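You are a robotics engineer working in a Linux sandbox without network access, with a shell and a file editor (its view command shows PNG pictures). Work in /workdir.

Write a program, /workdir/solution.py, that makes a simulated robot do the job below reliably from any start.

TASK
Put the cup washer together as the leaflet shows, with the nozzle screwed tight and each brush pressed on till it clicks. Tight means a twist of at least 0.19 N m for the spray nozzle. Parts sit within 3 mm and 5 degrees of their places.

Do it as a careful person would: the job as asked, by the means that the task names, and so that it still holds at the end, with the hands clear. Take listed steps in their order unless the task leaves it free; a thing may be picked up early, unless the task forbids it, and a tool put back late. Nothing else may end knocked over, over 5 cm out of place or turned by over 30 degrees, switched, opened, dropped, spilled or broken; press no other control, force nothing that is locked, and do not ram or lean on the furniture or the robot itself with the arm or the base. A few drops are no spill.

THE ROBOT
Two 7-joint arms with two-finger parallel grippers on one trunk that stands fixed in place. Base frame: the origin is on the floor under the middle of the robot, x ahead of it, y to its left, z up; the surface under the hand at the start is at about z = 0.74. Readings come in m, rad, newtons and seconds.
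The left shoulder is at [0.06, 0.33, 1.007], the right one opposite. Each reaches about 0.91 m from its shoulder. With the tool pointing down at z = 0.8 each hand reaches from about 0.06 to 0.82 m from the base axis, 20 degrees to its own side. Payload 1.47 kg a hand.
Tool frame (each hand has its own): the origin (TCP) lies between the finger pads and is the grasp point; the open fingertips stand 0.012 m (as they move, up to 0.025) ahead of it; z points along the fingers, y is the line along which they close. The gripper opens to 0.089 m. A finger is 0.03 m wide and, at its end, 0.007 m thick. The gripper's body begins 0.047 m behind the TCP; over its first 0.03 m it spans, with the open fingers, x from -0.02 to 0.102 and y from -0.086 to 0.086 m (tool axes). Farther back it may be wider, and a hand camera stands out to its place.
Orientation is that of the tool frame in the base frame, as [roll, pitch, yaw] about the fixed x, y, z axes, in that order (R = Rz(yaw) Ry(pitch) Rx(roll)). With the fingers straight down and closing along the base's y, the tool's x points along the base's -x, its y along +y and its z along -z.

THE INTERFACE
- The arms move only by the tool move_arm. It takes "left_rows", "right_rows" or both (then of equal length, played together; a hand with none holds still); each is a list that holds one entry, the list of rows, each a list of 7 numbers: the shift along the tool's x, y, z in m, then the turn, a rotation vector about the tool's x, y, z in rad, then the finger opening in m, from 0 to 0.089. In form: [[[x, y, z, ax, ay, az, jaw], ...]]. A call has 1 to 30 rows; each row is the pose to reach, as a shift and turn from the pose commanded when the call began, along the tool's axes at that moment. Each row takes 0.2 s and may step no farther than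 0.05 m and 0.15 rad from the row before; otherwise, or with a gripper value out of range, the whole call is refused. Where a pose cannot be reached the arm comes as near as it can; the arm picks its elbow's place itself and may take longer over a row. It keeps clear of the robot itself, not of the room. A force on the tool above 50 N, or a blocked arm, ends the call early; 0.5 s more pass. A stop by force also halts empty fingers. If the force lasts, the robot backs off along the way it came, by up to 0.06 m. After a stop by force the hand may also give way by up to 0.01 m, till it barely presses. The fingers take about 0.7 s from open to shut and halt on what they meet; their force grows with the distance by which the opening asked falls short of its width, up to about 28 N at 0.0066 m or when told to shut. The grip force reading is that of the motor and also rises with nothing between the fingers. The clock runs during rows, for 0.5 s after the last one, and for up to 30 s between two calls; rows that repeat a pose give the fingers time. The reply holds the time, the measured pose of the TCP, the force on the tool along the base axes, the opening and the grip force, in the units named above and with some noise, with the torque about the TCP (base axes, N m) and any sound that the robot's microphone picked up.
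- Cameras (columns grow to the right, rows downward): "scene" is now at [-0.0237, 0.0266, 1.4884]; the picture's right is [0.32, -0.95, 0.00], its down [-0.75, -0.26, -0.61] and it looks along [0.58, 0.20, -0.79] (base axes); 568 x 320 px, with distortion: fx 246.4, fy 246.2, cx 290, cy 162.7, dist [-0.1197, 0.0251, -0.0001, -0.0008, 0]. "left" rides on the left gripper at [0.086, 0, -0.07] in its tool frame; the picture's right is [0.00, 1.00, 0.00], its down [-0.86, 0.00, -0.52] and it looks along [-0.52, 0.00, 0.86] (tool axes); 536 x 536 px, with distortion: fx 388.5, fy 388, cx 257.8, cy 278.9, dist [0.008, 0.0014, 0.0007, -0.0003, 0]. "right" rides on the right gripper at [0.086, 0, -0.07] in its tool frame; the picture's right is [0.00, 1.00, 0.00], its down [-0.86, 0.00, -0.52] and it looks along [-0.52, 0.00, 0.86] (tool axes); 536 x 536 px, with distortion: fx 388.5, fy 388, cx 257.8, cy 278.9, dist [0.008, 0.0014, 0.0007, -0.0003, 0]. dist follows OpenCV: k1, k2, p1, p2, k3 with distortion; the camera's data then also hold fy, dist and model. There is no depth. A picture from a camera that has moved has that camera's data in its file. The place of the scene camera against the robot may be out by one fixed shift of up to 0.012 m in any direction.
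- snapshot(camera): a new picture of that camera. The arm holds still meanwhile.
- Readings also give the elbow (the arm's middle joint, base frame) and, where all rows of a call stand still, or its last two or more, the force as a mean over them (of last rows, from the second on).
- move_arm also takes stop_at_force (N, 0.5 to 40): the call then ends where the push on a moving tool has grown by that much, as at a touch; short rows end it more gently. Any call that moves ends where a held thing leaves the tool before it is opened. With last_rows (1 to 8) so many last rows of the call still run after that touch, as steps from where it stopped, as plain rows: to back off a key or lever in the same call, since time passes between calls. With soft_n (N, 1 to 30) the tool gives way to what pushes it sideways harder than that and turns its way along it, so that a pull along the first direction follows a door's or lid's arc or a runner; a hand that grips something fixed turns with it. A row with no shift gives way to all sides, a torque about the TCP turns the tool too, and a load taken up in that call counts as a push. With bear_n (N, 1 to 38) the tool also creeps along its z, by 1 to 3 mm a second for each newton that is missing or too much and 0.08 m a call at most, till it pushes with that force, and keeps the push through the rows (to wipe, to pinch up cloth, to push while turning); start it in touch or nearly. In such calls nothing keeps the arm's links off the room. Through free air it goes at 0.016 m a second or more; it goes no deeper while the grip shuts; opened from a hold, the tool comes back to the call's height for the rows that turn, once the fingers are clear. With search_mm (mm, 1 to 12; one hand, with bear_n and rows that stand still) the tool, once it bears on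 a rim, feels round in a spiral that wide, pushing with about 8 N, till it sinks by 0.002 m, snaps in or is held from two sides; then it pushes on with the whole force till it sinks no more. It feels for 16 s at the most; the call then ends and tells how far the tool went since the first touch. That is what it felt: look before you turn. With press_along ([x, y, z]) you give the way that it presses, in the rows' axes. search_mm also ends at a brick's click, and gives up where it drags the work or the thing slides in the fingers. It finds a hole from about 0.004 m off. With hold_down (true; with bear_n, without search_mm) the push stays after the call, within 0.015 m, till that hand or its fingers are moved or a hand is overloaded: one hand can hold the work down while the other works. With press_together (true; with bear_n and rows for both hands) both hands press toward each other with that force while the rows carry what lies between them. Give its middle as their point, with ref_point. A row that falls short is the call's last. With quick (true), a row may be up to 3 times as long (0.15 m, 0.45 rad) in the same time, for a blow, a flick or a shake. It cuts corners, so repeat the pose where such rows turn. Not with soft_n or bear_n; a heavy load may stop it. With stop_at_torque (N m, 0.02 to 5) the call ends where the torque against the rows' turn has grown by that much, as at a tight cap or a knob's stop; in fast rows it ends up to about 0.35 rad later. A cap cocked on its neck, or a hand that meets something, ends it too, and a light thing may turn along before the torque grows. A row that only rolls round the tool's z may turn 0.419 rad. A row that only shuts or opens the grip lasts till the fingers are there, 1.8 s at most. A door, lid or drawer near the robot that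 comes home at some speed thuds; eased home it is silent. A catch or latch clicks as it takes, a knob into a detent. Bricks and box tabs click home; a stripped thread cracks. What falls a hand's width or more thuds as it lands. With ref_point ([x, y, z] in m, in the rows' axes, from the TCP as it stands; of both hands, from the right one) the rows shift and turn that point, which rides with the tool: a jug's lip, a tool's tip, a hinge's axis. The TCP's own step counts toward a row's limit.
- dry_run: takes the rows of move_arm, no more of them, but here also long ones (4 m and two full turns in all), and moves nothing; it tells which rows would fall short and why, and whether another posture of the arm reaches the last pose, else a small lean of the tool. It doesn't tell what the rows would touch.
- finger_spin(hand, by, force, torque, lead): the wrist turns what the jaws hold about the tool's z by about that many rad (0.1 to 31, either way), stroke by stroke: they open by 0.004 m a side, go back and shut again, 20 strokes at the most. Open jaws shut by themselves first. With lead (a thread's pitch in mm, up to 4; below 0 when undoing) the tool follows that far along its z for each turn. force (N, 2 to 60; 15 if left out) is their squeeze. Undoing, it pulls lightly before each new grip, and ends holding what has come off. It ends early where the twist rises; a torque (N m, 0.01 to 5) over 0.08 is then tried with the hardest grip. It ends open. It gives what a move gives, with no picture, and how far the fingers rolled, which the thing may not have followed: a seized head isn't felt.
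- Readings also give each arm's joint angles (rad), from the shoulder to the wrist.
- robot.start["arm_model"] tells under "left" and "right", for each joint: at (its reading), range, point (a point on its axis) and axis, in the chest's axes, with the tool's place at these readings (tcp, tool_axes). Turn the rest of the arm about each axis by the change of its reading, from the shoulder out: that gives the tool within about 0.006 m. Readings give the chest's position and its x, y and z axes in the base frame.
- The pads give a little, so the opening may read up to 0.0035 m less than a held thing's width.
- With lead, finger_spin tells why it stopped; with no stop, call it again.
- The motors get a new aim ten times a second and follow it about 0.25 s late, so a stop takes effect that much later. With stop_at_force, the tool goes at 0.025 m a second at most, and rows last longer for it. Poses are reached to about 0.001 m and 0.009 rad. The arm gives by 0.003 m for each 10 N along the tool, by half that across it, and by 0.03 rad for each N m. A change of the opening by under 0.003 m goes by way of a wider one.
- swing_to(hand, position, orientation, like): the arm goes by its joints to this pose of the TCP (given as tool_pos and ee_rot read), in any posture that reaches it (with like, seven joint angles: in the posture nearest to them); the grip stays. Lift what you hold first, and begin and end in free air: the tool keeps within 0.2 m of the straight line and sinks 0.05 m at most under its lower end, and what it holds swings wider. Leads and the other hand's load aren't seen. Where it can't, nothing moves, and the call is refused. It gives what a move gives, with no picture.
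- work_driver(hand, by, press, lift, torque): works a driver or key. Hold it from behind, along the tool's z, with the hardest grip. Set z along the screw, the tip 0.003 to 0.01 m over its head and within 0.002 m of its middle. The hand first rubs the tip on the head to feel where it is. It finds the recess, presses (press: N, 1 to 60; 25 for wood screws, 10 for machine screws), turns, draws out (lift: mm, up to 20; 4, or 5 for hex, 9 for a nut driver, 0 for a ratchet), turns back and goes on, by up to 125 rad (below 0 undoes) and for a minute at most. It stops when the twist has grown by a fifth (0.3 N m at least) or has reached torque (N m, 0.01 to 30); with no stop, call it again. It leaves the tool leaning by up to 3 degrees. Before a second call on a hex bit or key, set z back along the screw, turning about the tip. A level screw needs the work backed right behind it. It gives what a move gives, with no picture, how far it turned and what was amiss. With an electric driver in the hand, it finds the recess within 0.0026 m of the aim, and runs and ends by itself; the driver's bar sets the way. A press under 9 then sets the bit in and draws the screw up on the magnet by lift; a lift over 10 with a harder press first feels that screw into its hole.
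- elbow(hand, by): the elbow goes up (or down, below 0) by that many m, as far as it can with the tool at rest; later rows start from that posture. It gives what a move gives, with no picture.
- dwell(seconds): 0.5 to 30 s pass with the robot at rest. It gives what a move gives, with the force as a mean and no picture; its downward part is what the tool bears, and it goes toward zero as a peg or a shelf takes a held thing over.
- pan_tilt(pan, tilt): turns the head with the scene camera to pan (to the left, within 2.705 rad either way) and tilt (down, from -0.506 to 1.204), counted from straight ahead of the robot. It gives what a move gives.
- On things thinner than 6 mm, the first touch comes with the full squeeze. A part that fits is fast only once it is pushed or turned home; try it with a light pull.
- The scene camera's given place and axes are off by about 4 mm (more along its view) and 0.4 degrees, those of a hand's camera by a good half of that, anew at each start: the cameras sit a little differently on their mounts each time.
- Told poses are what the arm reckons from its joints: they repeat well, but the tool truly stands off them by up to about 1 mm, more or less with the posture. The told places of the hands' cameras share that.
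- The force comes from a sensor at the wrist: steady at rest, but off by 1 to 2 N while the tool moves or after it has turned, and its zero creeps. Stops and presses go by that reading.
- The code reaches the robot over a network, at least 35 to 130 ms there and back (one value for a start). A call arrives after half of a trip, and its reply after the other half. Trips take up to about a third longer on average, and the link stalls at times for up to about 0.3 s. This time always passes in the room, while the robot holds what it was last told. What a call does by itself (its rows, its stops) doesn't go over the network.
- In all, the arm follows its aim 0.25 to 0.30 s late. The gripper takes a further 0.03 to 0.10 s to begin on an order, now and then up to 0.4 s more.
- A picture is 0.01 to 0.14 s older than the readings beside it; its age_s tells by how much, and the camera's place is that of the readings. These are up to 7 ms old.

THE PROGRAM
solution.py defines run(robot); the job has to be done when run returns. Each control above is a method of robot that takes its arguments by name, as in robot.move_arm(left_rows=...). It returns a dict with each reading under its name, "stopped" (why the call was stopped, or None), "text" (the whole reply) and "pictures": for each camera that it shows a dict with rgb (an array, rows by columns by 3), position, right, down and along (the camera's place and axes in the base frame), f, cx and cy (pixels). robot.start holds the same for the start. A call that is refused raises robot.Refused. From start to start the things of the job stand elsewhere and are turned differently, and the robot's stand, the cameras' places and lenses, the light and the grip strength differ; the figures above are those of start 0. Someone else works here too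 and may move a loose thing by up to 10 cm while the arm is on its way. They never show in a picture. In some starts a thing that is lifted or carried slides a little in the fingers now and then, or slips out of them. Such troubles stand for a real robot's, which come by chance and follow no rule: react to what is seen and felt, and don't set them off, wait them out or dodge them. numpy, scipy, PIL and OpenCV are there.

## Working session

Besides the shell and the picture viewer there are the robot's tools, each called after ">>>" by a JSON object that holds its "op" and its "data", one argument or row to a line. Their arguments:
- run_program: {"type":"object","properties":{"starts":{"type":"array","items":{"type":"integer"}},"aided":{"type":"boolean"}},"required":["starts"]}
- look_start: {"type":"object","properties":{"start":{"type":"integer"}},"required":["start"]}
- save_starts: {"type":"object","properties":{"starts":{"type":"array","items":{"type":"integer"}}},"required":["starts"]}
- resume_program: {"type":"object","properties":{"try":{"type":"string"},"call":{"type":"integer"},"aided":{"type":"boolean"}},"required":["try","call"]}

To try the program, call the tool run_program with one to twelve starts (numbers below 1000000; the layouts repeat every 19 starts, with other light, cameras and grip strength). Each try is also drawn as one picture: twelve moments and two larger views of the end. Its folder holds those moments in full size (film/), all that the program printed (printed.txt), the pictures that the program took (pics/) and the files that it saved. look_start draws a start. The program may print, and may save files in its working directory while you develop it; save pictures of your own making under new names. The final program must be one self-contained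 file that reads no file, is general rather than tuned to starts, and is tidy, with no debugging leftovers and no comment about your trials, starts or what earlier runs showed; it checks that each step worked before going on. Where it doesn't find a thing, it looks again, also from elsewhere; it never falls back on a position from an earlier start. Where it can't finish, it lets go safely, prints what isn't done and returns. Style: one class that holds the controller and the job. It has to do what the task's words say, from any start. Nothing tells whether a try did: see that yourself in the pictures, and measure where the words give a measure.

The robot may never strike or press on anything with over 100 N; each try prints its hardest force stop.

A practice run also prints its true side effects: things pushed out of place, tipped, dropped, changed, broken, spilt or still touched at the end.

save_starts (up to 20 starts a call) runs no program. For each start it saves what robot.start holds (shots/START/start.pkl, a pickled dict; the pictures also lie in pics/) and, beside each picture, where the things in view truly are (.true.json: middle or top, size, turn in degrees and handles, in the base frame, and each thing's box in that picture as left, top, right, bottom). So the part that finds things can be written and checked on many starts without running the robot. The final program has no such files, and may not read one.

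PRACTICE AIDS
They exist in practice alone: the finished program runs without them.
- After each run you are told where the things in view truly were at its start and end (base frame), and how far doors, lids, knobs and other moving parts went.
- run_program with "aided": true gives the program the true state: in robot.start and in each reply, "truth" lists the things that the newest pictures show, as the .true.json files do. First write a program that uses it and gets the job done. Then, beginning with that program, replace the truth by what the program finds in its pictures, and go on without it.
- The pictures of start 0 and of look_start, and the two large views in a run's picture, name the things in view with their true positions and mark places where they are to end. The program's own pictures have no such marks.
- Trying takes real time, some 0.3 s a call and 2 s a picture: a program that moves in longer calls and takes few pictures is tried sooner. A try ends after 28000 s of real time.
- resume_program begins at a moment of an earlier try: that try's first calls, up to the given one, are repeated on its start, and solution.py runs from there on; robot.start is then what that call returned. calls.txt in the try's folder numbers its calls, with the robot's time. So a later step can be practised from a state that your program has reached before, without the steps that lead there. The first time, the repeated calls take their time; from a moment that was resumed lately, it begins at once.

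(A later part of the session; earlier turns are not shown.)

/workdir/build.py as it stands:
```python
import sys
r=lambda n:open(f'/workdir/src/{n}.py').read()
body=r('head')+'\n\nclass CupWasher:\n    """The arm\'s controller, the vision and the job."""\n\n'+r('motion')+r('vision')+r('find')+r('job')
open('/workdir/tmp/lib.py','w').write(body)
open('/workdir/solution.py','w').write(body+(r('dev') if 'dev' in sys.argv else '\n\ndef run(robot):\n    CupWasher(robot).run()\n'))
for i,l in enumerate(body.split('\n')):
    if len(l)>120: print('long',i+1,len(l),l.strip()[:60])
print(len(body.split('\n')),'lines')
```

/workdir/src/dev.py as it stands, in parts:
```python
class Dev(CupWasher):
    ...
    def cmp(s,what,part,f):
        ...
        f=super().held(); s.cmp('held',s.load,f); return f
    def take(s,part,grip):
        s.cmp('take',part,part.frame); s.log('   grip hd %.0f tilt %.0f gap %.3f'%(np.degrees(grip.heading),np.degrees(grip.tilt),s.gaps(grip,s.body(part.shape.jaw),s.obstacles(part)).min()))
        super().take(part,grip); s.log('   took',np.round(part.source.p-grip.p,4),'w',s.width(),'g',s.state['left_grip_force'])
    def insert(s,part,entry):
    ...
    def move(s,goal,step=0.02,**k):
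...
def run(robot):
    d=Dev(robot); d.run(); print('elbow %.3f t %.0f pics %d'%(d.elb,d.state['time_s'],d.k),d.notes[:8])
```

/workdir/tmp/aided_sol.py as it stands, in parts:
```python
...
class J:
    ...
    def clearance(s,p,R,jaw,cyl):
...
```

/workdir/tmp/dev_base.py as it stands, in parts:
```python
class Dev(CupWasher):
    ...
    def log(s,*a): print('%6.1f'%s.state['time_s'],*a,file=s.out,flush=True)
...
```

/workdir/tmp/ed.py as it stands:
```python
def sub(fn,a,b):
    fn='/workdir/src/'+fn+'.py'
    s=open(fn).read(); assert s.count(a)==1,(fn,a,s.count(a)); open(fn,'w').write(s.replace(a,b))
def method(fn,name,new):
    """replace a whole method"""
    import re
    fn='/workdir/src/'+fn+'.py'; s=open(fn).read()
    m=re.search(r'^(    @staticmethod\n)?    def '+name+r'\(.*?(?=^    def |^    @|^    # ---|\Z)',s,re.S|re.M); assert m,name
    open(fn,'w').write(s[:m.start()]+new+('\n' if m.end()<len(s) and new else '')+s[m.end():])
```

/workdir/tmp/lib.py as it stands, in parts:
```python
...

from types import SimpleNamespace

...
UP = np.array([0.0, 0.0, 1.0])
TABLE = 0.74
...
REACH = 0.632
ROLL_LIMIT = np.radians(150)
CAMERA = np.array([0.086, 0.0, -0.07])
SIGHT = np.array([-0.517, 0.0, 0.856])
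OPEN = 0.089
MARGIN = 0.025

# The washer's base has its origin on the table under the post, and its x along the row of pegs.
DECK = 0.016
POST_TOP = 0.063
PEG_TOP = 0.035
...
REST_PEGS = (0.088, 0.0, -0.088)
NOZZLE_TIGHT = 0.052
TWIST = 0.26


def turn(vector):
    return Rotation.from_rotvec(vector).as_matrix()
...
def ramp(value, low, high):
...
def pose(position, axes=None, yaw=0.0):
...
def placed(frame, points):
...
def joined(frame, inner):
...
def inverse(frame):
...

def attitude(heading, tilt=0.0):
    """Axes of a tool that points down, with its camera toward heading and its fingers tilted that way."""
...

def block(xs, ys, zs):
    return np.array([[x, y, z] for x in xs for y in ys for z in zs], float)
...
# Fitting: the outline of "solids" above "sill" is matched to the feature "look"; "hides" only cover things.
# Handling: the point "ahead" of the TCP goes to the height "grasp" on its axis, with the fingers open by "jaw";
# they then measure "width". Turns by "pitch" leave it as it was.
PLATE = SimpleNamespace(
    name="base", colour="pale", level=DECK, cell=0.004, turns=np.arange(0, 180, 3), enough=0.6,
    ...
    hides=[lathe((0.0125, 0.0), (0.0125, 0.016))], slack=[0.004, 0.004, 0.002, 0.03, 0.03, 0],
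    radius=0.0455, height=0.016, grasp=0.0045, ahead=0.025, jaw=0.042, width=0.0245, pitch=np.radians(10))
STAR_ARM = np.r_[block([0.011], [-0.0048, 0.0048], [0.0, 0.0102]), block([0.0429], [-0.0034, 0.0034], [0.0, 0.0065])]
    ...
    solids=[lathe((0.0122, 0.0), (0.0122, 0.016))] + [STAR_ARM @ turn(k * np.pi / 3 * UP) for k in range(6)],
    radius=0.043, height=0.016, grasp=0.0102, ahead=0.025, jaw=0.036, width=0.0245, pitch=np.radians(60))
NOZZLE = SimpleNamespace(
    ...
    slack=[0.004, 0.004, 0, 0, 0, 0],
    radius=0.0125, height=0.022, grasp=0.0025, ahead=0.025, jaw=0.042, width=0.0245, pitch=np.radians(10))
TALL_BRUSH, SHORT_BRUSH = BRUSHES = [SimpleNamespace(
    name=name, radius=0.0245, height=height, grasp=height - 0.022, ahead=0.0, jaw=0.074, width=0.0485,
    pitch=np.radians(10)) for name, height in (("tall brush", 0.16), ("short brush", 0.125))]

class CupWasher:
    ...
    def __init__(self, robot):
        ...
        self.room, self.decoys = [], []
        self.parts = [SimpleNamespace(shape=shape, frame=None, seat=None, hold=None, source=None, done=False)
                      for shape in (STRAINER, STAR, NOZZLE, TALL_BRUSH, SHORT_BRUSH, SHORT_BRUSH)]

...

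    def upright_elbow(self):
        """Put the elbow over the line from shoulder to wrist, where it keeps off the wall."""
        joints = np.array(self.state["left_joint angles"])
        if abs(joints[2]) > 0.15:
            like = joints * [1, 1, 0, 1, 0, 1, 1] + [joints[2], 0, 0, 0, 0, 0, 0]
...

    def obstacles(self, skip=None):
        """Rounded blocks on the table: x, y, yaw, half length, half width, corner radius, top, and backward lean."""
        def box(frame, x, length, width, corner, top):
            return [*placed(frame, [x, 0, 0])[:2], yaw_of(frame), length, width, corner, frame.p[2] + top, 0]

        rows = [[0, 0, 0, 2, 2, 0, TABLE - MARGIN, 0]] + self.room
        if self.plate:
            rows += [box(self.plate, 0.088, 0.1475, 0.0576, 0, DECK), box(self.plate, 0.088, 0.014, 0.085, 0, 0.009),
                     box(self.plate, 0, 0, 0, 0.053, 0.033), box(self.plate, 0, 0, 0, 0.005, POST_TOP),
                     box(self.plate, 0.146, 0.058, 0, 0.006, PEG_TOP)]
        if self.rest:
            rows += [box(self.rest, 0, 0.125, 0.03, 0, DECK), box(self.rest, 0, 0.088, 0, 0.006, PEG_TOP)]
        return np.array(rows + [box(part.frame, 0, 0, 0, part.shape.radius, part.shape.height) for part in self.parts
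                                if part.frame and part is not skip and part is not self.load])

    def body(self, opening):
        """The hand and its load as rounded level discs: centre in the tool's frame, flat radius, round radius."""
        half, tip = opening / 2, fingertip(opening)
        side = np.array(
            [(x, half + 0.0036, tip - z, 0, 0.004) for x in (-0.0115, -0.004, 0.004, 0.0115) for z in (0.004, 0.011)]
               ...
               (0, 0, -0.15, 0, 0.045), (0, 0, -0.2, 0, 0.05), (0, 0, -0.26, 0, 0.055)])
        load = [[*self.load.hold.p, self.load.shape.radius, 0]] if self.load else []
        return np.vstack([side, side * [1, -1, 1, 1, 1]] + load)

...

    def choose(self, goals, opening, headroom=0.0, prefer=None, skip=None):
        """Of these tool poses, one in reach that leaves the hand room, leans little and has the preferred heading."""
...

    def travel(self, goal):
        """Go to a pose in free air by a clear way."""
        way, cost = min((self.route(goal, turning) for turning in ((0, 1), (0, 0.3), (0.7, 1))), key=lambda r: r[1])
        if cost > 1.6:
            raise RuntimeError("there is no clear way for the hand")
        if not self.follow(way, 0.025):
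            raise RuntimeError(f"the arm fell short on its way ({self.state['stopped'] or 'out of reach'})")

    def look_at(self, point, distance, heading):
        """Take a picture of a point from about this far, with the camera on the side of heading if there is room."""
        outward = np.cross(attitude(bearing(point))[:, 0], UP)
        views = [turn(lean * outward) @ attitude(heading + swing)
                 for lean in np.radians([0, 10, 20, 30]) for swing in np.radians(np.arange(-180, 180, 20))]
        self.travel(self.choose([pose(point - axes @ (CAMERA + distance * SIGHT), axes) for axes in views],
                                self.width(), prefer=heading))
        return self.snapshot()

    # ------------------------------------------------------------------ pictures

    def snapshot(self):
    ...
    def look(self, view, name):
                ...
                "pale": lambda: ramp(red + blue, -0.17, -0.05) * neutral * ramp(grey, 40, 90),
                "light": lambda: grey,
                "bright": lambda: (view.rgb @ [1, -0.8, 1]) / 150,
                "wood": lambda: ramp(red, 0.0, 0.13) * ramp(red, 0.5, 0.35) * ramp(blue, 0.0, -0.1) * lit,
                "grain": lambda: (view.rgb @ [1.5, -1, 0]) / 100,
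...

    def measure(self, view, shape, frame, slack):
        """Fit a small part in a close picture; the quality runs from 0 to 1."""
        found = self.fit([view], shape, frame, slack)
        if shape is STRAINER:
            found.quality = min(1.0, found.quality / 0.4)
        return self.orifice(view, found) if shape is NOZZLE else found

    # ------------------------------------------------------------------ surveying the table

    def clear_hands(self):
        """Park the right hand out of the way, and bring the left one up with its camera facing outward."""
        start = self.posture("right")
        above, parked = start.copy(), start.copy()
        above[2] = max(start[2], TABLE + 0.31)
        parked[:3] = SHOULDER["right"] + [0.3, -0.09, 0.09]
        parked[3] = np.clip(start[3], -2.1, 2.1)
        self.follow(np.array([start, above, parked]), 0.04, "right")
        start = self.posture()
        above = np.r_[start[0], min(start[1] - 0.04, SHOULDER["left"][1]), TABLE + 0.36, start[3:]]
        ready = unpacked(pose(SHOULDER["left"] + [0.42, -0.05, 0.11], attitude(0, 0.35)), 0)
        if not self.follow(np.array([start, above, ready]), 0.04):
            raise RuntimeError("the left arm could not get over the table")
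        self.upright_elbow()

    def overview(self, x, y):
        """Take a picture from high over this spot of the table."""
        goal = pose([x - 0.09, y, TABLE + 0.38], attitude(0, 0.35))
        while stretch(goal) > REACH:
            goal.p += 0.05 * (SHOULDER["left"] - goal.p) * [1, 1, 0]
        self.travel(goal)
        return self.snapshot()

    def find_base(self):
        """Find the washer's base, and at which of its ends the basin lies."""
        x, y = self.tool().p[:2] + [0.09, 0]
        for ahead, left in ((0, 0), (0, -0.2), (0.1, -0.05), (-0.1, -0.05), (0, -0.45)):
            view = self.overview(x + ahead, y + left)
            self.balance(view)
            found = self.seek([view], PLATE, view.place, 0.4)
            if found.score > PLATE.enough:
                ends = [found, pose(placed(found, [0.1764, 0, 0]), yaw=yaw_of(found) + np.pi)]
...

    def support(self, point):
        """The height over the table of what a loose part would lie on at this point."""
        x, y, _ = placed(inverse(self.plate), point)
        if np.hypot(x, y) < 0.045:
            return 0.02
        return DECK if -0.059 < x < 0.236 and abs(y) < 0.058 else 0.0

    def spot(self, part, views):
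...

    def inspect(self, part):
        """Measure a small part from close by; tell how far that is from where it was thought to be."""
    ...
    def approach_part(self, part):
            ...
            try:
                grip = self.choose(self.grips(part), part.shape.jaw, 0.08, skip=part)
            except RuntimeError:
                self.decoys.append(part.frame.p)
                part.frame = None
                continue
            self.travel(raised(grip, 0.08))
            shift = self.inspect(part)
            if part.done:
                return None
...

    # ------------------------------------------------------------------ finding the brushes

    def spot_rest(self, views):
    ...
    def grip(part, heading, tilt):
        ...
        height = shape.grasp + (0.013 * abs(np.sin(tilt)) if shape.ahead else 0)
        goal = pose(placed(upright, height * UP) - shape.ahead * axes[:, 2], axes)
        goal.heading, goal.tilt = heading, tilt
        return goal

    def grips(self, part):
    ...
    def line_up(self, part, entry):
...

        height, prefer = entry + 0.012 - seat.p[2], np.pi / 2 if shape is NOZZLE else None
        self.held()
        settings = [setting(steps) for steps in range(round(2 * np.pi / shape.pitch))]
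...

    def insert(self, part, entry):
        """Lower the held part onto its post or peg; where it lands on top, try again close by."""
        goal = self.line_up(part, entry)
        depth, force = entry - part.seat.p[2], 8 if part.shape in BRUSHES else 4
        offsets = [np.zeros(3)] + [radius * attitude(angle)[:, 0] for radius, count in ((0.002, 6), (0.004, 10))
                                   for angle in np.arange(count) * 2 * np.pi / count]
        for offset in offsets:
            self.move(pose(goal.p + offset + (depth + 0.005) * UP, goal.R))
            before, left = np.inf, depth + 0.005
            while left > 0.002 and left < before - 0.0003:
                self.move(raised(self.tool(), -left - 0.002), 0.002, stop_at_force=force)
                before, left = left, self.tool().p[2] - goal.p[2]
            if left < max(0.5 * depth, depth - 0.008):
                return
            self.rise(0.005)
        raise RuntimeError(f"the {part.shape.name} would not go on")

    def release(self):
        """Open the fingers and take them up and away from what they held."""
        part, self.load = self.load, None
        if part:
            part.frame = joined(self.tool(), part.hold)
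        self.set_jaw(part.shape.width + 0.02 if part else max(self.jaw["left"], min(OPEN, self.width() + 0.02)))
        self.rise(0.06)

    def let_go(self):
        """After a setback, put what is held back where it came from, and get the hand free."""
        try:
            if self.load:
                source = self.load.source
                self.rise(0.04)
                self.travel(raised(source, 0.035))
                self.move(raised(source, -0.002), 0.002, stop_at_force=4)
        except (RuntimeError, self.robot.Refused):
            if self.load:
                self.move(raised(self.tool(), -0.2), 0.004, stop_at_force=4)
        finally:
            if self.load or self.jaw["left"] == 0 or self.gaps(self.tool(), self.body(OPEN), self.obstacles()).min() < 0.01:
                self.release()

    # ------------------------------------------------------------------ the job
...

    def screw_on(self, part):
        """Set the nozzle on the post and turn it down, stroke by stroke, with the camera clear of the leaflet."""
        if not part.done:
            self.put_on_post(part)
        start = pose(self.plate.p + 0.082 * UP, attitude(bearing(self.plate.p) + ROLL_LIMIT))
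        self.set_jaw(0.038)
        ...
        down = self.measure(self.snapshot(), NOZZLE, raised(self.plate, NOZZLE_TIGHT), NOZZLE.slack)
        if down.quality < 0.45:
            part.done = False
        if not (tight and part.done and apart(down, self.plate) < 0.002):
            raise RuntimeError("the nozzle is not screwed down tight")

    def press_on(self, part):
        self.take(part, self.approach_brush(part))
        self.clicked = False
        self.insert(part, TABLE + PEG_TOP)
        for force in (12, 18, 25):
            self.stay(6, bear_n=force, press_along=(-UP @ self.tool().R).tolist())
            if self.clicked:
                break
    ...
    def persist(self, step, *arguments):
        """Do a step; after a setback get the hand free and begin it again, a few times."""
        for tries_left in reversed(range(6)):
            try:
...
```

View /workdir/tmp/a.png

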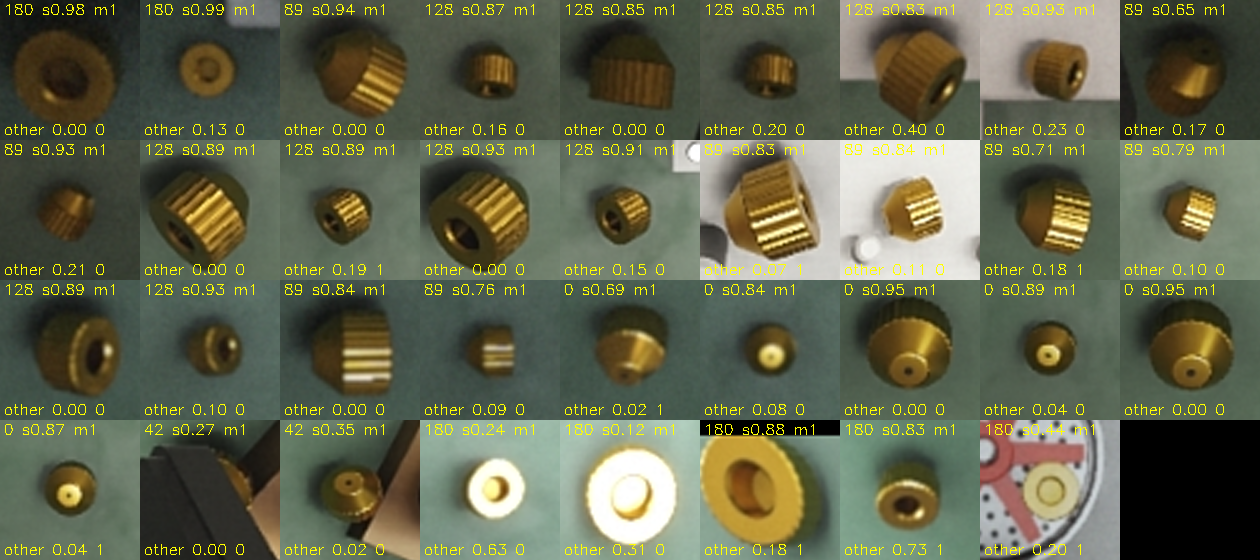

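```bash
cd /workdir && cp -r src tmp/src_v1 && cat > tmp/e1.py <<'E'
import sys; sys.path.insert(0,'/workdir/tmp')
from ed import *
# ---- head
sub('head','''def block(xs, ys, zs):''','''def square(half):
    """A fine level grid of points around the origin."""
    steps = np.arange(-half, half + 1e-5, 0.0002)
    return np.stack(np.meshgrid(steps, steps, [0.0], indexing="ij"), -1)[:, :, 0]


def block(xs, ys, zs):''')
sub('head','''def attitude(heading, tilt=0.0):''','''def middle(frame, shape):
    return placed(frame, [0, 0, shape.height / 2])


def attitude(heading, tilt=0.0):''')
sub('head','''# Handling: the point "ahead" of the TCP goes to the height "grasp" on its axis, with the fingers open by "jaw";
# they then measure "width". Turns by "pitch" leave it as it was.''','''# Handling: the point "ahead" of the TCP goes to the height "grasp" on its axis, with the fingers open by "jaw";
# they then measure "width". Turns by "pitch" leave it as it was. It has its full radius up to the height "brim".
# Carried, it needs the room of a rounded disc, "bulk": height on its axis, flat radius, round radius.''')
sub('head','''    radius=0.0455, height=0.016, grasp=0.0045, ahead=0.025, jaw=0.042, width=0.0245, pitch=np.radians(10))''',
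'''    radius=0.0455, brim=0.004, height=0.016, bulk=(0, 0.0455, 0),
    grasp=0.0045, ahead=0.025, jaw=0.042, width=0.0245, pitch=np.radians(10))''')
sub('head','''    radius=0.043, height=0.016, grasp=0.0102, ahead=0.025, jaw=0.036, width=0.0245, pitch=np.radians(60))''',
'''    radius=0.043, brim=0.009, height=0.016, bulk=(0, 0.043, 0),
    grasp=0.0102, ahead=0.025, jaw=0.036, width=0.0245, pitch=np.radians(60))''')
sub('head','''    radius=0.0125, height=0.022, grasp=0.0025, ahead=0.025, jaw=0.042, width=0.0245, pitch=np.radians(10))
TALL_BRUSH, SHORT_BRUSH = BRUSHES = [SimpleNamespace(
    name=name, radius=0.0245, height=height, grasp=height - 0.022, ahead=0.0, jaw=0.074, width=0.0485,
    pitch=np.radians(10)) for name, height in (("tall brush", 0.16), ("short brush", 0.125))]''',
'''    radius=0.0125, brim=0.022, height=0.022, bulk=(0.011, 0, 0.015),
    grasp=0.0025, ahead=0.025, jaw=0.042, width=0.0245, pitch=np.radians(10))
BORE = SimpleNamespace(look="dark", sill=0.0, solids=[lathe((0.0053, 0.0))], hides=[])
TALL_BRUSH, SHORT_BRUSH = BRUSHES = [SimpleNamespace(
    name=name, radius=0.0245, brim=height, height=height, bulk=(-SLIDE, 0.0245, 0),
    grasp=height - 0.03, ahead=0.0, jaw=0.074, width=0.0485, pitch=np.radians(10))
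    for name, height in (("tall brush", 0.16), ("short brush", 0.125))]''')
sub('head','''MARGIN = 0.025
''','''MARGIN = 0.025
SLIDE = 0.03
TILTS = np.radians([-31, 66])
''')
# ---- motion
sub('motion','''        self.parts = [SimpleNamespace(shape=shape, frame=None, seat=None, hold=None, source=None, done=False)
''','''        self.parts = [SimpleNamespace(shape=shape, frame=None, seat=None, hold=None, source=None, done=False, tries=0)
''')
sub('motion','''    def upright_elbow(self):''','''    def upright_elbow(self, play=0.15):''')
sub('motion','''        if abs(joints[2]) > 0.15:''','''        if abs(joints[2]) > play:''')
method('motion','obstacles','''    def obstacles(self, skip=None):
        """Rounded blocks on the table: x, y, yaw, half length, half width, corner radius, top, and backward lean."""
        def box(frame, x, length, width, corner, top):
            return [*placed(frame, [x, 0, 0])[:2], yaw_of(frame), length, width, corner, frame.p[2] + top, 0]

        rows = [[0, 0, 0, 2, 2, 0, TABLE - MARGIN, 0]] + self.room
        if self.plate:
            rows += [box(self.plate, 0.088, 0.1475, 0.0576, 0, DECK), box(self.plate, 0.088, 0.014, 0.085, 0, 0.009),
                     box(self.plate, 0, 0, 0, 0.005, POST_TOP), box(self.plate, 0.146, 0.058, 0, 0.006, PEG_TOP)]
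            rows += [box(pose(self.plate.p, yaw=k * np.pi / 6), 0.05, 0.003, 0.013, 0, 0.033) for k in range(12)]
        if self.rest:
            rows += [box(self.rest, 0, 0.125, 0.03, 0, DECK), box(self.rest, 0, 0.088, 0, 0.006, PEG_TOP)]
        for part in self.parts:
            if part.frame and part is not skip and part is not self.load:
                shape = part.shape
                foot = pose(middle(part.frame, shape) - shape.height / 2 * UP)
                rows += [box(foot, 0, 0, 0, shape.radius, shape.brim), box(foot, 0, 0, 0, 0.0125, shape.height)]
        return np.array(rows)
''')
sub('motion','''        load = [[*self.load.hold.p, self.load.shape.radius, 0]] if self.load else []
''','''        bulk = self.load and self.load.shape.bulk
        load = [[*placed(self.load.hold, bulk[0] * UP), *bulk[1:]]] if bulk else []
''')
method('motion','choose','''    def choose(self, goals, opening, headroom=0.0, prefer=None, skip=None, room=0.004):
        """Of these tool poses, one in reach that leaves the hand room, takes little effort and has a preferred heading.

        The pose itself may graze things; raised by headroom, it has to keep the distance room from them.
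        """
        body, obstacles = self.body(opening), self.obstacles(skip)
        prefer = self.posture()[3] if prefer is None else prefer

        def cost(goal):
            heading = unpacked(goal, bearing(goal.p))[3]
            farthest = max(stretch(goal), stretch(raised(goal, headroom)))
            gaps, above = self.gaps(goal, body, obstacles, (0, headroom))
            if abs(heading - bearing(goal.p)) > ROLL_LIMIT or farthest > REACH or min(gaps) < 0 or min(above) < room:
                return np.inf
            crowding = 4000 * max(0.022 - min(gaps), 0) ** 2 + 300 * max(0.003 - min(gaps), 0)
            crowding += 1000 * np.sum(np.maximum(0.022 - gaps, 0) ** 2)
            return crowding + getattr(goal, "effort", 2 * tilt_of(goal)) + 0.1 * abs(heading - prefer)

        costs = [cost(goal) for goal in goals]
        if min(costs, default=np.inf) == np.inf:
            raise RuntimeError("the hand has no room or reach for the place")
        return goals[int(np.argmin(costs))]
''')
method('motion','route','''    def route(self, goal, turning, detour):
        """The way to goal, lifted just enough to clear everything, and its cost.

        It bends away from the wall by detour, and the hand turns between the two given shares of it.
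        """
        first, last = self.posture(), unpacked(goal, bearing(goal.p))
        shares = np.linspace(0, 1, 41)
        way = first + (last - first) * np.stack([shares] * 3 + [ramp(shares, *turning)] * 4, 1)
        way[:, 1] -= detour * ramp(np.abs(shares - 0.5), 0.5, 0.2)
        body, obstacles, lifts = self.body(self.width()), self.obstacles(), np.arange(0, 0.36, 0.012)
        ends = [(end, self.gaps(end, body, obstacles)[0]) for end in (self.tool(), goal)]
        needed = np.zeros(len(way))
        for i in range(1, len(way) - 1):
            tool = packed(way[i])
            margin = np.minimum(MARGIN, np.min([gaps + 0.3 * apart(tool, end) for end, gaps in ends], 0)) - 0.002
            clear = (self.gaps(tool, body, obstacles, lifts) >= margin).all(1)
            needed[i] = lifts[np.argmax(clear)] if clear.any() else 1.0
        along = np.r_[0, np.cumsum(np.linalg.norm(np.diff(way[:, [0, 1, 3]], axis=0) * [1, 1, 0.05], axis=1))]
        way[1:-1, 2] += (needed - np.maximum(np.abs(along[1:-1, None] - along) - 0.015, 0)).max(1)
        overreach = max(0, max(stretch(packed(values)) for values in way) - REACH - 0.005)
        return way, way[:, 2].max() + 10 * overreach + 0.02 * (turning != (0, 1))
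''')
method('motion','travel','''    def travel(self, goal):
        """Go to a pose in free air by a clear way."""
        for detour in (0, 0.06, 0.12):
            routes = [self.route(goal, turning, detour) for turning in ((0, 1), (0, 0.3), (0.3, 0.7), (0.7, 1))]
            way, cost = min(routes, key=lambda route: route[1])
            if cost < 1.45:
                break
        else:
            raise RuntimeError("there is no clear way for the hand")
        if not self.follow(way, 0.025):
            raise RuntimeError(f"the arm fell short on its way ({self.state['stopped'] or 'out of reach'})")
        if self.room and not self.load and self.clearance() > 0.018:
            self.upright_elbow(0.35)
''')
sub('motion','''    def choose(self''','''    def clearance(self):
        return self.gaps(self.tool(), self.body(self.width()), self.obstacles()).min()

    def choose(self''')
method('motion','look_at','''    def look_at(self, point, distance, heading):
        """Take a picture of a point from about this far, with the camera on the side of heading if there is room."""
        outward, goals = np.cross(attitude(bearing(point))[:, 0], UP), []
        for swing, farther in product(np.radians(np.arange(-180, 180, 20)), (0, 0.05, 0.11)):
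            for lean, tilt in np.radians([(0, 0), (10, 0), (20, 0), (30, 0), (0, -20)]):
                axes = turn(lean * outward) @ attitude(heading + swing, tilt)
                goals.append(pose(point - axes @ (CAMERA + (distance + farther) * SIGHT), axes))
                goals[-1].effort = 2 * (lean - tilt) + 0.4 * abs(swing) + 8 * farther
        self.travel(self.choose(goals, self.width(), prefer=heading, room=0.015))
        return self.snapshot()
''')
sub('head','''from types import''','''from itertools import product
from types import''')
# ---- vision
sub('vision','''                "light": lambda: grey,
''','''                "light": lambda: grey,
                "dark": lambda: -np.log(view.rgb[..., :2].mean(2) + 6),
''')
method('find','orifice','''    def orifice(self, views, top, reach, rises=(0.0,)):
        """Seek the nozzle's spray hole, a dot darker than all around it, near top; give its place and its clarity."""
        offsets, found = square(reach + 0.003), []
        shifts = np.int32(np.round(13 * lathe((1, 0))[::2, :2]))
        for rise in rises:
            grid, contrasts = top + rise * UP + offsets, []
            for view in views:
                core = cv2.GaussianBlur(self.sample(self.look(view, "dark"), self.project(view, grid)), (0, 0), 3)
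                contrasts.append(core - np.max([np.roll(core, shift, (0, 1)) for shift in shifts], 0))
            contrast = np.median(contrasts, 0) * (np.linalg.norm(offsets, axis=2) < reach)
            index = np.unravel_index(np.argmax(contrast), contrast.shape)
            found.append((grid[index], contrast[index]))
        place, contrast = max(found, key=lambda match: match[1])
        return place, float(ramp(contrast, 0.1, 0.25))
''')
method('find','measure','''    def measure(self, view, shape, frame, slack):
        """Fit an upright small part in a close picture; the quality runs from 0 to 1."""
        found = self.fit([view], shape, frame, slack)
        if shape is STRAINER:
            found.quality = min(1.0, found.quality / 0.4)
        if shape is NOZZLE:
            top = placed(found, [0, 0, SPRAY_HOLE])
            place, clarity = self.orifice([view], top, 0.005)
            found.p, found.quality = found.p + place - top, clarity * float(ramp(found.quality, 0.05, 0.25))
        return found

    def lump(self, views, near):
        """The middle of the brass lump near a point: where the lines of sight to it meet."""
        weights, sums = 0.01 * np.eye(3), 0.01 * near
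        for view in views:
            found = self.seek([view], NOZZLE, near, 0.05, near[2] - TABLE - NOZZLE.level)
            sight = found.p + NOZZLE.level * UP - self.camera(view)[0]
            across = (np.eye(3) - np.outer(sight, sight) / (sight @ sight)) * max(found.score, 0) ** 2
            weights, sums = weights + across, sums + across @ self.camera(view)[0]
        return np.linalg.solve(weights, sums)

    def any_way_up(self, views, near):
        """Fit a fallen nozzle, by its spray hole if that shows and else by its bore; None if neither fits."""
        centre = self.lump(views, near)
        tip, clarity = self.orifice(views, centre, 0.011, np.arange(0.004, 0.016, 0.001))
        axis = (tip - centre) / np.linalg.norm(tip - centre)
        if clarity > 0.45 and axis[2] > 0.5:
            axes = np.eye(3) if axis[2] > 0.93 else turn(np.cross(UP, axis) / np.sinc(np.arccos(axis[2]) / np.pi))
            return pose(tip - SPRAY_HOLE * axes[:, 2], axes)
        fits = []
        for heading, tilt in [(0, 180), *product(range(0, 360, 30), (90, 128))]:
            axes = Rotation.from_euler("ZY", [heading, tilt], degrees=True).as_matrix()
            start = pose(centre - 0.009 * axes[:, 2], axes)
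            facing = [view for view in views
                      if (start.p - view.place) @ axes[:, 2] > 0.25 * np.linalg.norm(start.p - view.place)]
            if facing:
                found = self.fit(facing, BORE, start, [0.004] * 3 + [0.2] * 3, reaches=(10, 7, 4, 3, 2))
                face = placed(found, lathe((0.0075, 0), (0.0105, 0), (0.0105, 0.008), (0.003, 0.018)))
                found.quality *= len(facing) ** 0.5 * np.mean([self.share(view, "brass", face) for view in views])
                fits.append(found)
        best = max(fits, key=lambda found: found.quality)
        return best if best.quality > 0.4 else None
''')
sub('head','''NOZZLE_TIGHT = 0.052
''','''NOZZLE_TIGHT = 0.052
SPRAY_HOLE = 0.023
''')
E
python tmp/e1.py && python build.py dev && cat > tmp/t21.py <<'E'
import sys,time; sys.path.insert(0,'tmp')
from vt import *
w=neww()
G=lambda r,ks:[glob.glob(f'runs/{r}/d%03d*.png'%k)[0] for k in ks]
sets=[]
for r in sorted(glob.glob('runs/017*')):
    for k in range(5):
        fs=sorted(glob.glob(f'{r}/d*_F{k}_look_at.png'))
        if len(fs)==4 and not ('start3' in r and k>2): sets.append(fs[1:])
sets+=[G('014_start6',(33,34,40)),G('014_start2',(27,32,33)),sorted(glob.glob('runs/016_start15/d*T000_look_at.png')),sorted(glob.glob('runs/016_start8/d*T000_look_at.png'))]
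for fs in sets:
    V=[lv(w,f) for f in fs]; t=tr(V[0],'nozzle'); c=np.array(t['centre']); t0=time.time()
    f=w.any_way_up(V,c+[0.004,-0.003,-0.004])
    print(fs[0][9:22].ljust(14),'%3d'%t['tilt'],f and (np.round((middle(f,NOZZLE)-c)*1000),'T%.0f H%.0f q%.2f'%(np.degrees(np.arccos(f.R[2,2])),np.degrees(np.arctan2(f.R[1,2],f.R[0,2])),getattr(f,'quality',9))),'%.1fs'%(time.time()-t0))
E
python tmp/t21.py | sed 's/array//'
```

```text
long 1019 124 if self.load or self.jaw["left"] == 0 or self.gaps(self.tool
1105 lines
start1/d026_F  180 (([ 1., -1., -2.]), 'T179 H53 q1.56') 1.2s
start12/d023_  128 (([ 1., -1.,  1.]), 'T126 H-12 q1.20') 1.1s
start12/d028_  128 (([ 1., -1.,  1.]), 'T127 H-13 q1.03') 1.1s
start12/d033_  128 (([2., 0., 2.]), 'T124 H72 q0.95') 1.2s
start12/d038_   89 (([-0.,  6.,  5.]), 'T118 H49 q0.62') 1.0s
start17/d024_  128 (([1., 0., 0.]), 'T133 H-53 q1.02') 1.0s
start17/d029_  128 (([ 0., -0.,  2.]), 'T125 H-64 q0.99') 1.1s
start17/d034_   89 (([-1.,  1.,  4.]), 'T83 H113 q0.91') 1.1s
start17/d039_   89 (([-1.,  1.,  4.]), 'T86 H72 q0.88') 1.1s
start18/d025_  128 (([-0.,  1.,  1.]), 'T127 H108 q1.27') 1.1s
start18/d030_   89 (([-1.,  0.,  4.]), 'T84 H91 q0.77') 1.1s
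start18/d035_    0 (([-1.,  0., -1.]), 'T0 H0 q9.00') 0.3s
start3/d025_F    0 (([1., 0., 0.]), 'T0 H0 q9.00') 0.4s
start3/d030_F    0 (([-0., -0.,  0.]), 'T0 H0 q9.00') 0.3s
start3/d035_F   42 (([-3., -5., -5.]), 'T57 H39 q9.00') 0.3s
start6/d033_n  180 (([-1., -5.,  5.]), 'T144 H-103 q1.05') 1.1s
start2/d027_n  180 (([ 0., -0.,  1.]), 'T177 H111 q0.60') 1.3s
start15/d037_    0 (([ 0., -0., -0.]), 'T0 H0 q9.00') 0.3s
start8/d024_T    0 (([ 1.,  1., -1.]), 'T0 H0 q9.00') 0.3s
```

```bash
cd /workdir && cat > tmp/e2.py <<'E'
import sys; sys.path.insert(0,'/workdir/tmp')
from ed import *
sub('find','''                found.quality *= len(facing) ** 0.5 * np.mean([self.share(view, "brass", face) for view in views])
''','''                brass = np.mean([self.share(view, "brass", face) for view in views])
                found.quality *= len(facing) ** 0.5 * (0.3 + 0.7 * brass)
''')
sub('find','return best if best.quality > 0.4 else None','return best if best.quality > 0.5 else None')
method('job','support','''    def support(self, point):
        """The height over the table of what a loose part would lie on at this point."""
        x, y, _ = placed(inverse(self.plate), point)
        if np.hypot(x, y) < 0.045:
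            return 0.023 if self.parts[0].done else 0.02
        return DECK if -0.059 < x < 0.236 and abs(y) < 0.058 else 0.0
''')
sub('job','''            try:
                grip = self.choose(self.grips(part), part.shape.jaw, 0.08, skip=part)
            except RuntimeError:
                self.decoys.append(part.frame.p)
                part.frame = None
                continue
            self.travel(raised(grip, 0.08))
            shift''','''            try:
                self.travel(raised(self.choose(self.grips(part), part.shape.jaw, 0.08, skip=part), 0.08))
            except NoRoom:
                self.disregard(part)
                continue
            shift''')
sub('job','''    def inspect(self, part):''','''    def disregard(self, part):
        self.decoys.append(part.frame.p)
        part.frame = None

    def inspect(self, part):''')
sub('motion','raise RuntimeError("the hand has no room or reach for the place")','raise NoRoom("the hand has no room or reach for the place")')
sub('motion','raise RuntimeError("there is no clear way for the hand")','raise NoRoom("there is no clear way for the hand")')
sub('head','''def turn(vector):''','''NoRoom = LookupError


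def turn(vector):''') if 0 else None
sub('job','''    # ------------------------------------------------------------------ finding the brushes
''','''    def size_up(self, part):
        """Find a nozzle that may have fallen, and measure from four sides how it lies."""
        self.set_jaw(OPEN)
        for _ in range(8):
            if not part.frame:
                self.search(part)
            try:
                near = middle(part.frame, NOZZLE)
                found = self.seek([self.look_at(near, 0.28, self.posture()[3])], NOZZLE, near, 0.2,
                                  self.support(near), self.decoys)
                if found.score > NOZZLE.enough:
                    part.frame = found
                near = middle(part.frame, NOZZLE)
                headings = bearing(near) + np.radians([135, 45, -45, -135]) * np.sign(self.posture()[3] + 1e-6)
                views = [self.look_at(near, 0.17, heading) for heading in headings]
            except NoRoom:
                self.disregard(part)
                continue
            part.frame = self.any_way_up(views, near)
            if part.frame:
                sunk = placed(part.frame, NOZZLE.solids[0])[:, 2].min() - TABLE - self.support(near)
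                part.frame.p[2] -= sunk * (sunk < 0.007)
                return
            if found.score > NOZZLE.enough:
                self.decoys.append(found.p)
        raise RuntimeError("the nozzle could not be made out")

    # ------------------------------------------------------------------ finding the brushes
''')
method('job','take','''    def pinches(self, part):
        """Grips on the knurl of a nozzle that lies any way up; square, deep ones that can right it far take least."""
        axis, knurl = part.frame.R[:, 2], placed(part.frame, [0, 0, 0.0065])
        floor, goals = placed(part.frame, NOZZLE.solids[0])[:, 2].min(), []
        for heading, tilt in product(range(0, 360, 15), (-30, -20, -10, 0, 15, 30)):
            axes = attitude(np.arctan2(axis[1], axis[0]) + np.radians(heading), np.radians(tilt))
            across, askew, along = axis @ axes
            upright = np.arctan2(across, -along)
            for depth, aside in product((0.007, 0.005, 0.003, 0.001, -0.002), (0, -0.004, 0.004, -0.008, 0.008)):
                goal = pose(knurl - axes @ [aside, 0, NOZZLE.ahead - depth], axes)
                covered = depth + 0.0065 * abs(along)
                goal.effort = (6 * abs(askew) + 2 * abs(upright - np.clip(upright, *TILTS)) + 0.3 * tilt_of(goal)
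                               + 300 * max(0.008 - covered, 0) + 50 * abs(aside))
                if covered > 0.003 and placed(goal, FINGER_ENDS)[:, 2].min() > floor + 0.002:
                    goals.append(goal)
        return goals

    def take(self, part, grip, play=0.004):
        """Close the fingers on the part and lift it off what it stands on."""
        shape = part.shape
        self.move(pose([*grip.p[:2], self.tool().p[2] - 0.003], grip.R))
        self.move(grip, 0.004, stop_at_force=5)
        if np.linalg.norm(self.tool().p - grip.p) > 0.0035:
            raise RuntimeError(f"the fingers met something beside the {shape.name}")
        self.set_jaw(0.0)
        if abs(self.width() - shape.width) > play:
            raise RuntimeError(f"the fingers did not close properly on the {shape.name}")
        part.source, part.hold = self.tool(), joined(inverse(self.tool()), part.frame)
        part.hold.p[1] -= middle(part.hold, shape)[1]
        self.load, part.done = part, False
        on_post = apart(part.frame, self.plate) < 0.06
        self.rise(max(0.032 + SLIDE * (shape in BRUSHES), on_post * (TABLE + POST_TOP + 0.01 - part.frame.p[2])), 0.006)

    def lay_down(self, part, ahead, left):
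        """Set the held part on the table near this spot, counted from the post, as upright as it will stay."""
        shape, goals = part.shape, []
        upright = np.arctan2(part.hold.R[0, 2], -part.hold.R[2, 2])
        for lean, heading in product(np.radians([0, 20, 35, 88, 128, 180]), np.radians([55, 70, 90, -55, -70, -90])):
            tilt = upright - np.sign(upright) * lean
            if TILTS[0] < tilt < TILTS[1] and (shape is NOZZLE or lean == 0):
                tool = pose(np.zeros(3), attitude(heading, tilt))
                inner = joined(tool, part.hold)
                bottom = placed(inner, np.vstack(shape.solids))[:, 2].min()
                lowest = min(bottom, placed(tool, FINGER_ENDS)[:, 2].min())
                for x, y in product((-0.02, 0, 0.02), (-0.08, -0.04, 0, 0.03, 0.06)):
                    spot = self.plate.p + [ahead + x, left + y, 0] - [*middle(inner, shape)[:2], lowest]
                    goals.append(pose(spot, tool.R))
                    goals[-1].effort = (2 * lean + 0.5 * abs(tilt) + 100 * (bottom - lowest) + 4 * np.hypot(x, y)
                                        + 0.5 * (heading < 0))
        goal = self.choose(goals, shape.width + 0.02, 0.03, np.radians(65), room=0.012)
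        self.travel(raised(goal, 0.03))
        self.move(raised(goal, 0.008), 0.006)
        self.move(goal, 0.002, stop_at_force=3)
        self.release()
''')
sub('head','''OPEN = 0.089
''','''FINGER_ENDS = np.array([[-0.015, 0.0, 0.0252], [0.015, 0.0, 0.0252]])
OPEN = 0.089
''')
sub('job','''        height, prefer = entry + 0.012 - seat.p[2], np.pi / 2 if shape is NOZZLE else None
''','''        height = entry + 0.012 + SLIDE * (shape in BRUSHES) - seat.p[2]
        prefer = np.pi / 2 if shape is NOZZLE else None
''')
method('job','insert','''    def insert(self, part, entry):
        """Lower the held part onto its post or peg; where it lands on top, try again close by.

        A brush may have slid in the fingers, so only its click tells that it is on.
        """
        goal, brush = self.line_up(part, entry), part.shape in BRUSHES
        depth = entry - part.seat.p[2]
        above = depth + 0.005 + SLIDE * brush
        offsets = [np.zeros(3)] + [radius * attitude(angle)[:, 0] for radius, count in ((0.002, 6), (0.004, 10))
                                   for angle in np.arange(count) * 2 * np.pi / count]
        self.clicked = False
        for offset in offsets:
            self.move(pose(goal.p + offset + above * UP, goal.R))
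            before, left = np.inf, above
            while left > 0.002 and left < before - 0.0003 and not (brush and self.clicked):
                self.move(raised(self.tool(), -left - 0.002), 0.003 if brush else 0.002, stop_at_force=4 + 2 * brush)
                before, left = left, self.tool().p[2] - goal.p[2]
            if self.press(left < depth - 0.008) if brush else left < max(0.5 * depth, depth - 0.008):
                return
            self.rise(above - left if brush else 0.005)
        raise RuntimeError(f"the {part.shape.name} would not go on")

    def press(self, entered):
        """Press the held brush down, harder if it is surely on its peg; tell whether it clicked."""
        for force in (12, 18, 25) if entered else (13,):
            self.stay(6, bear_n=force, press_along=(-UP @ self.tool().R).tolist())
            if self.clicked:
                break
        return self.clicked
''')
sub('job','''        self.rise(0.06)

    def let_go''','''        self.rise(0.08)

    def let_go''')
method('job','let_go','''    def let_go(self):
        """After a setback, put what is held back where it came from, and get the hand free."""
        try:
            if self.load:
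                source, above = self.load.source, 0.035 + SLIDE * (self.load.shape in BRUSHES)
                self.rise(above)
                self.travel(raised(source, above))
                self.move(raised(source, -0.002), 0.002, stop_at_force=4)
        except (RuntimeError, self.robot.Refused):
            if self.load:
                self.move(raised(self.tool(), -0.2), 0.004, stop_at_force=4)
        finally:
            if self.load or self.jaw["left"] == 0 or self.clearance() < 0.012:
                self.release()
''')
sub('job','''    def screw_on(self, part):
        """Set the nozzle on the post and turn it down, stroke by stroke, with the camera clear of the leaflet."""
        if not part.done:
            self.put_on_post(part)
''','''    def stand_up(self, part):
        """Get the nozzle upright again, on the post or in the open; each grip turns it a part of the way."""
        star = self.parts[1]
        for _ in range(8):
            self.size_up(part)
            upright, off_post = part.frame.R[2, 2] > 0.99, apart(part.frame, self.plate)
            part.done = upright and off_post < 0.003
            if part.done or (upright and off_post > 0.075 and part.frame.p[2] < TABLE + DECK + 0.001):
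                return
            self.set_jaw(0.036)
            try:
                grip = self.choose(self.pinches(part), 0.036, 0.05, skip=part)
            except NoRoom:
                if off_post > 0.06 or apart(star.frame, self.plate) > 0.06:
                    raise
                grip = self.choose(self.grips(star), STAR.jaw, 0.05, skip=star)
                self.travel(raised(grip, 0.05))
                self.take(star, grip)
                self.lay_down(star, -0.14, -0.11)
                continue
            self.travel(raised(grip, 0.05))
            self.take(part, grip, 0.007)
            self.lay_down(part, -0.15, 0.0)
        raise RuntimeError("the nozzle would not stand upright")

    def screw_on(self, part):
        """Set the nozzle on the post and turn it down, stroke by stroke, with the camera clear of the leaflet."""
        part.tries += 1
        if part.tries > 1:
            self.stand_up(part)
            if not part.done:
                self.parts[1].done = False
                self.put_on_post(self.parts[1])
        if not part.done:
            self.put_on_post(part)
''')
sub('job','''        if down.quality < 0.45:
            part.done = False
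        if not (tight and part.done and apart(down, self.plate) < 0.002):''','''        if not (tight and down.quality > 0.45 and apart(down, self.plate) < 0.002):''')
method('job','press_on','''    def press_on(self, part):
        self.take(part, self.approach_brush(part))
        self.insert(part, TABLE + PEG_TOP)
        part.done = True
        self.release()
        part.frame = part.seat
''')
sub('job','for tries_left in reversed(range(6)):','for tries_left in reversed(range(10)):')
sub('head','''def turn(vector):''','''class NoRoom(RuntimeError):
    """The hand cannot get to a place."""


def turn(vector):''')
s=open('/workdir/src/dev.py').read()
s=s.replace('''    def take(s,part,grip):
        s.cmp('take',part,part.frame); s.log('   grip hd %.0f tilt %.0f gap %.3f'%(np.degrees(grip.heading),np.degrees(grip.tilt),s.gaps(grip,s.body(part.shape.jaw),s.obstacles(part)).min()))
        super().take(part,grip);''','''    def size_up(s,part):
        super().size_up(part); a=part.frame.R[:,2]; s.cmp('SIZED T%.0f H%.0f'%(np.degrees(np.arccos(a[2])),np.degrees(np.arctan2(a[1],a[0]))),part,part.frame); s.notes.append('T%.0f'%np.degrees(np.arccos(a[2])))
    def release(s):
        if s.load:
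            f=joined(s.tool(),s.load.hold); s.log('   release',s.load.shape.name,np.round(middle(f,s.load.shape)-s.plate.p,4),'T%.0f'%np.degrees(np.arccos(f.R[2,2])),'tool hd %.0f tilt %.0f'%(np.degrees(s.posture()[3]),np.degrees(np.arcsin(s.tool().R[2,0]))),'F',s.state['left_force'],'J',s.state['left_joint angles'])
        super().release()
    def take(s,part,grip,*a):
        s.cmp('take',part,part.frame); s.log('   grip hd %.0f tilt %.0f gap %.3f effort %.1f'%(np.degrees(yaw_of(grip)),np.degrees(np.arcsin(grip.R[2,0])),s.gaps(grip,s.body(s.jaw['left']),s.obstacles(part)).min(),getattr(grip,'effort',0)))
        super().take(part,grip,*a);''')
s=s.replace("d.notes[:8]","d.notes[:14]")
open('/workdir/src/dev.py','w').write(s)
sub('job','''        goal = pose(placed(upright, height * UP) - shape.ahead * axes[:, 2], axes)
        goal.heading, goal.tilt = heading, tilt
        return goal
''','''        return pose(placed(upright, height * UP) - shape.ahead * axes[:, 2], axes)
''')
E
python tmp/e2.py && python build.py dev
```

```text
1214 lines
```

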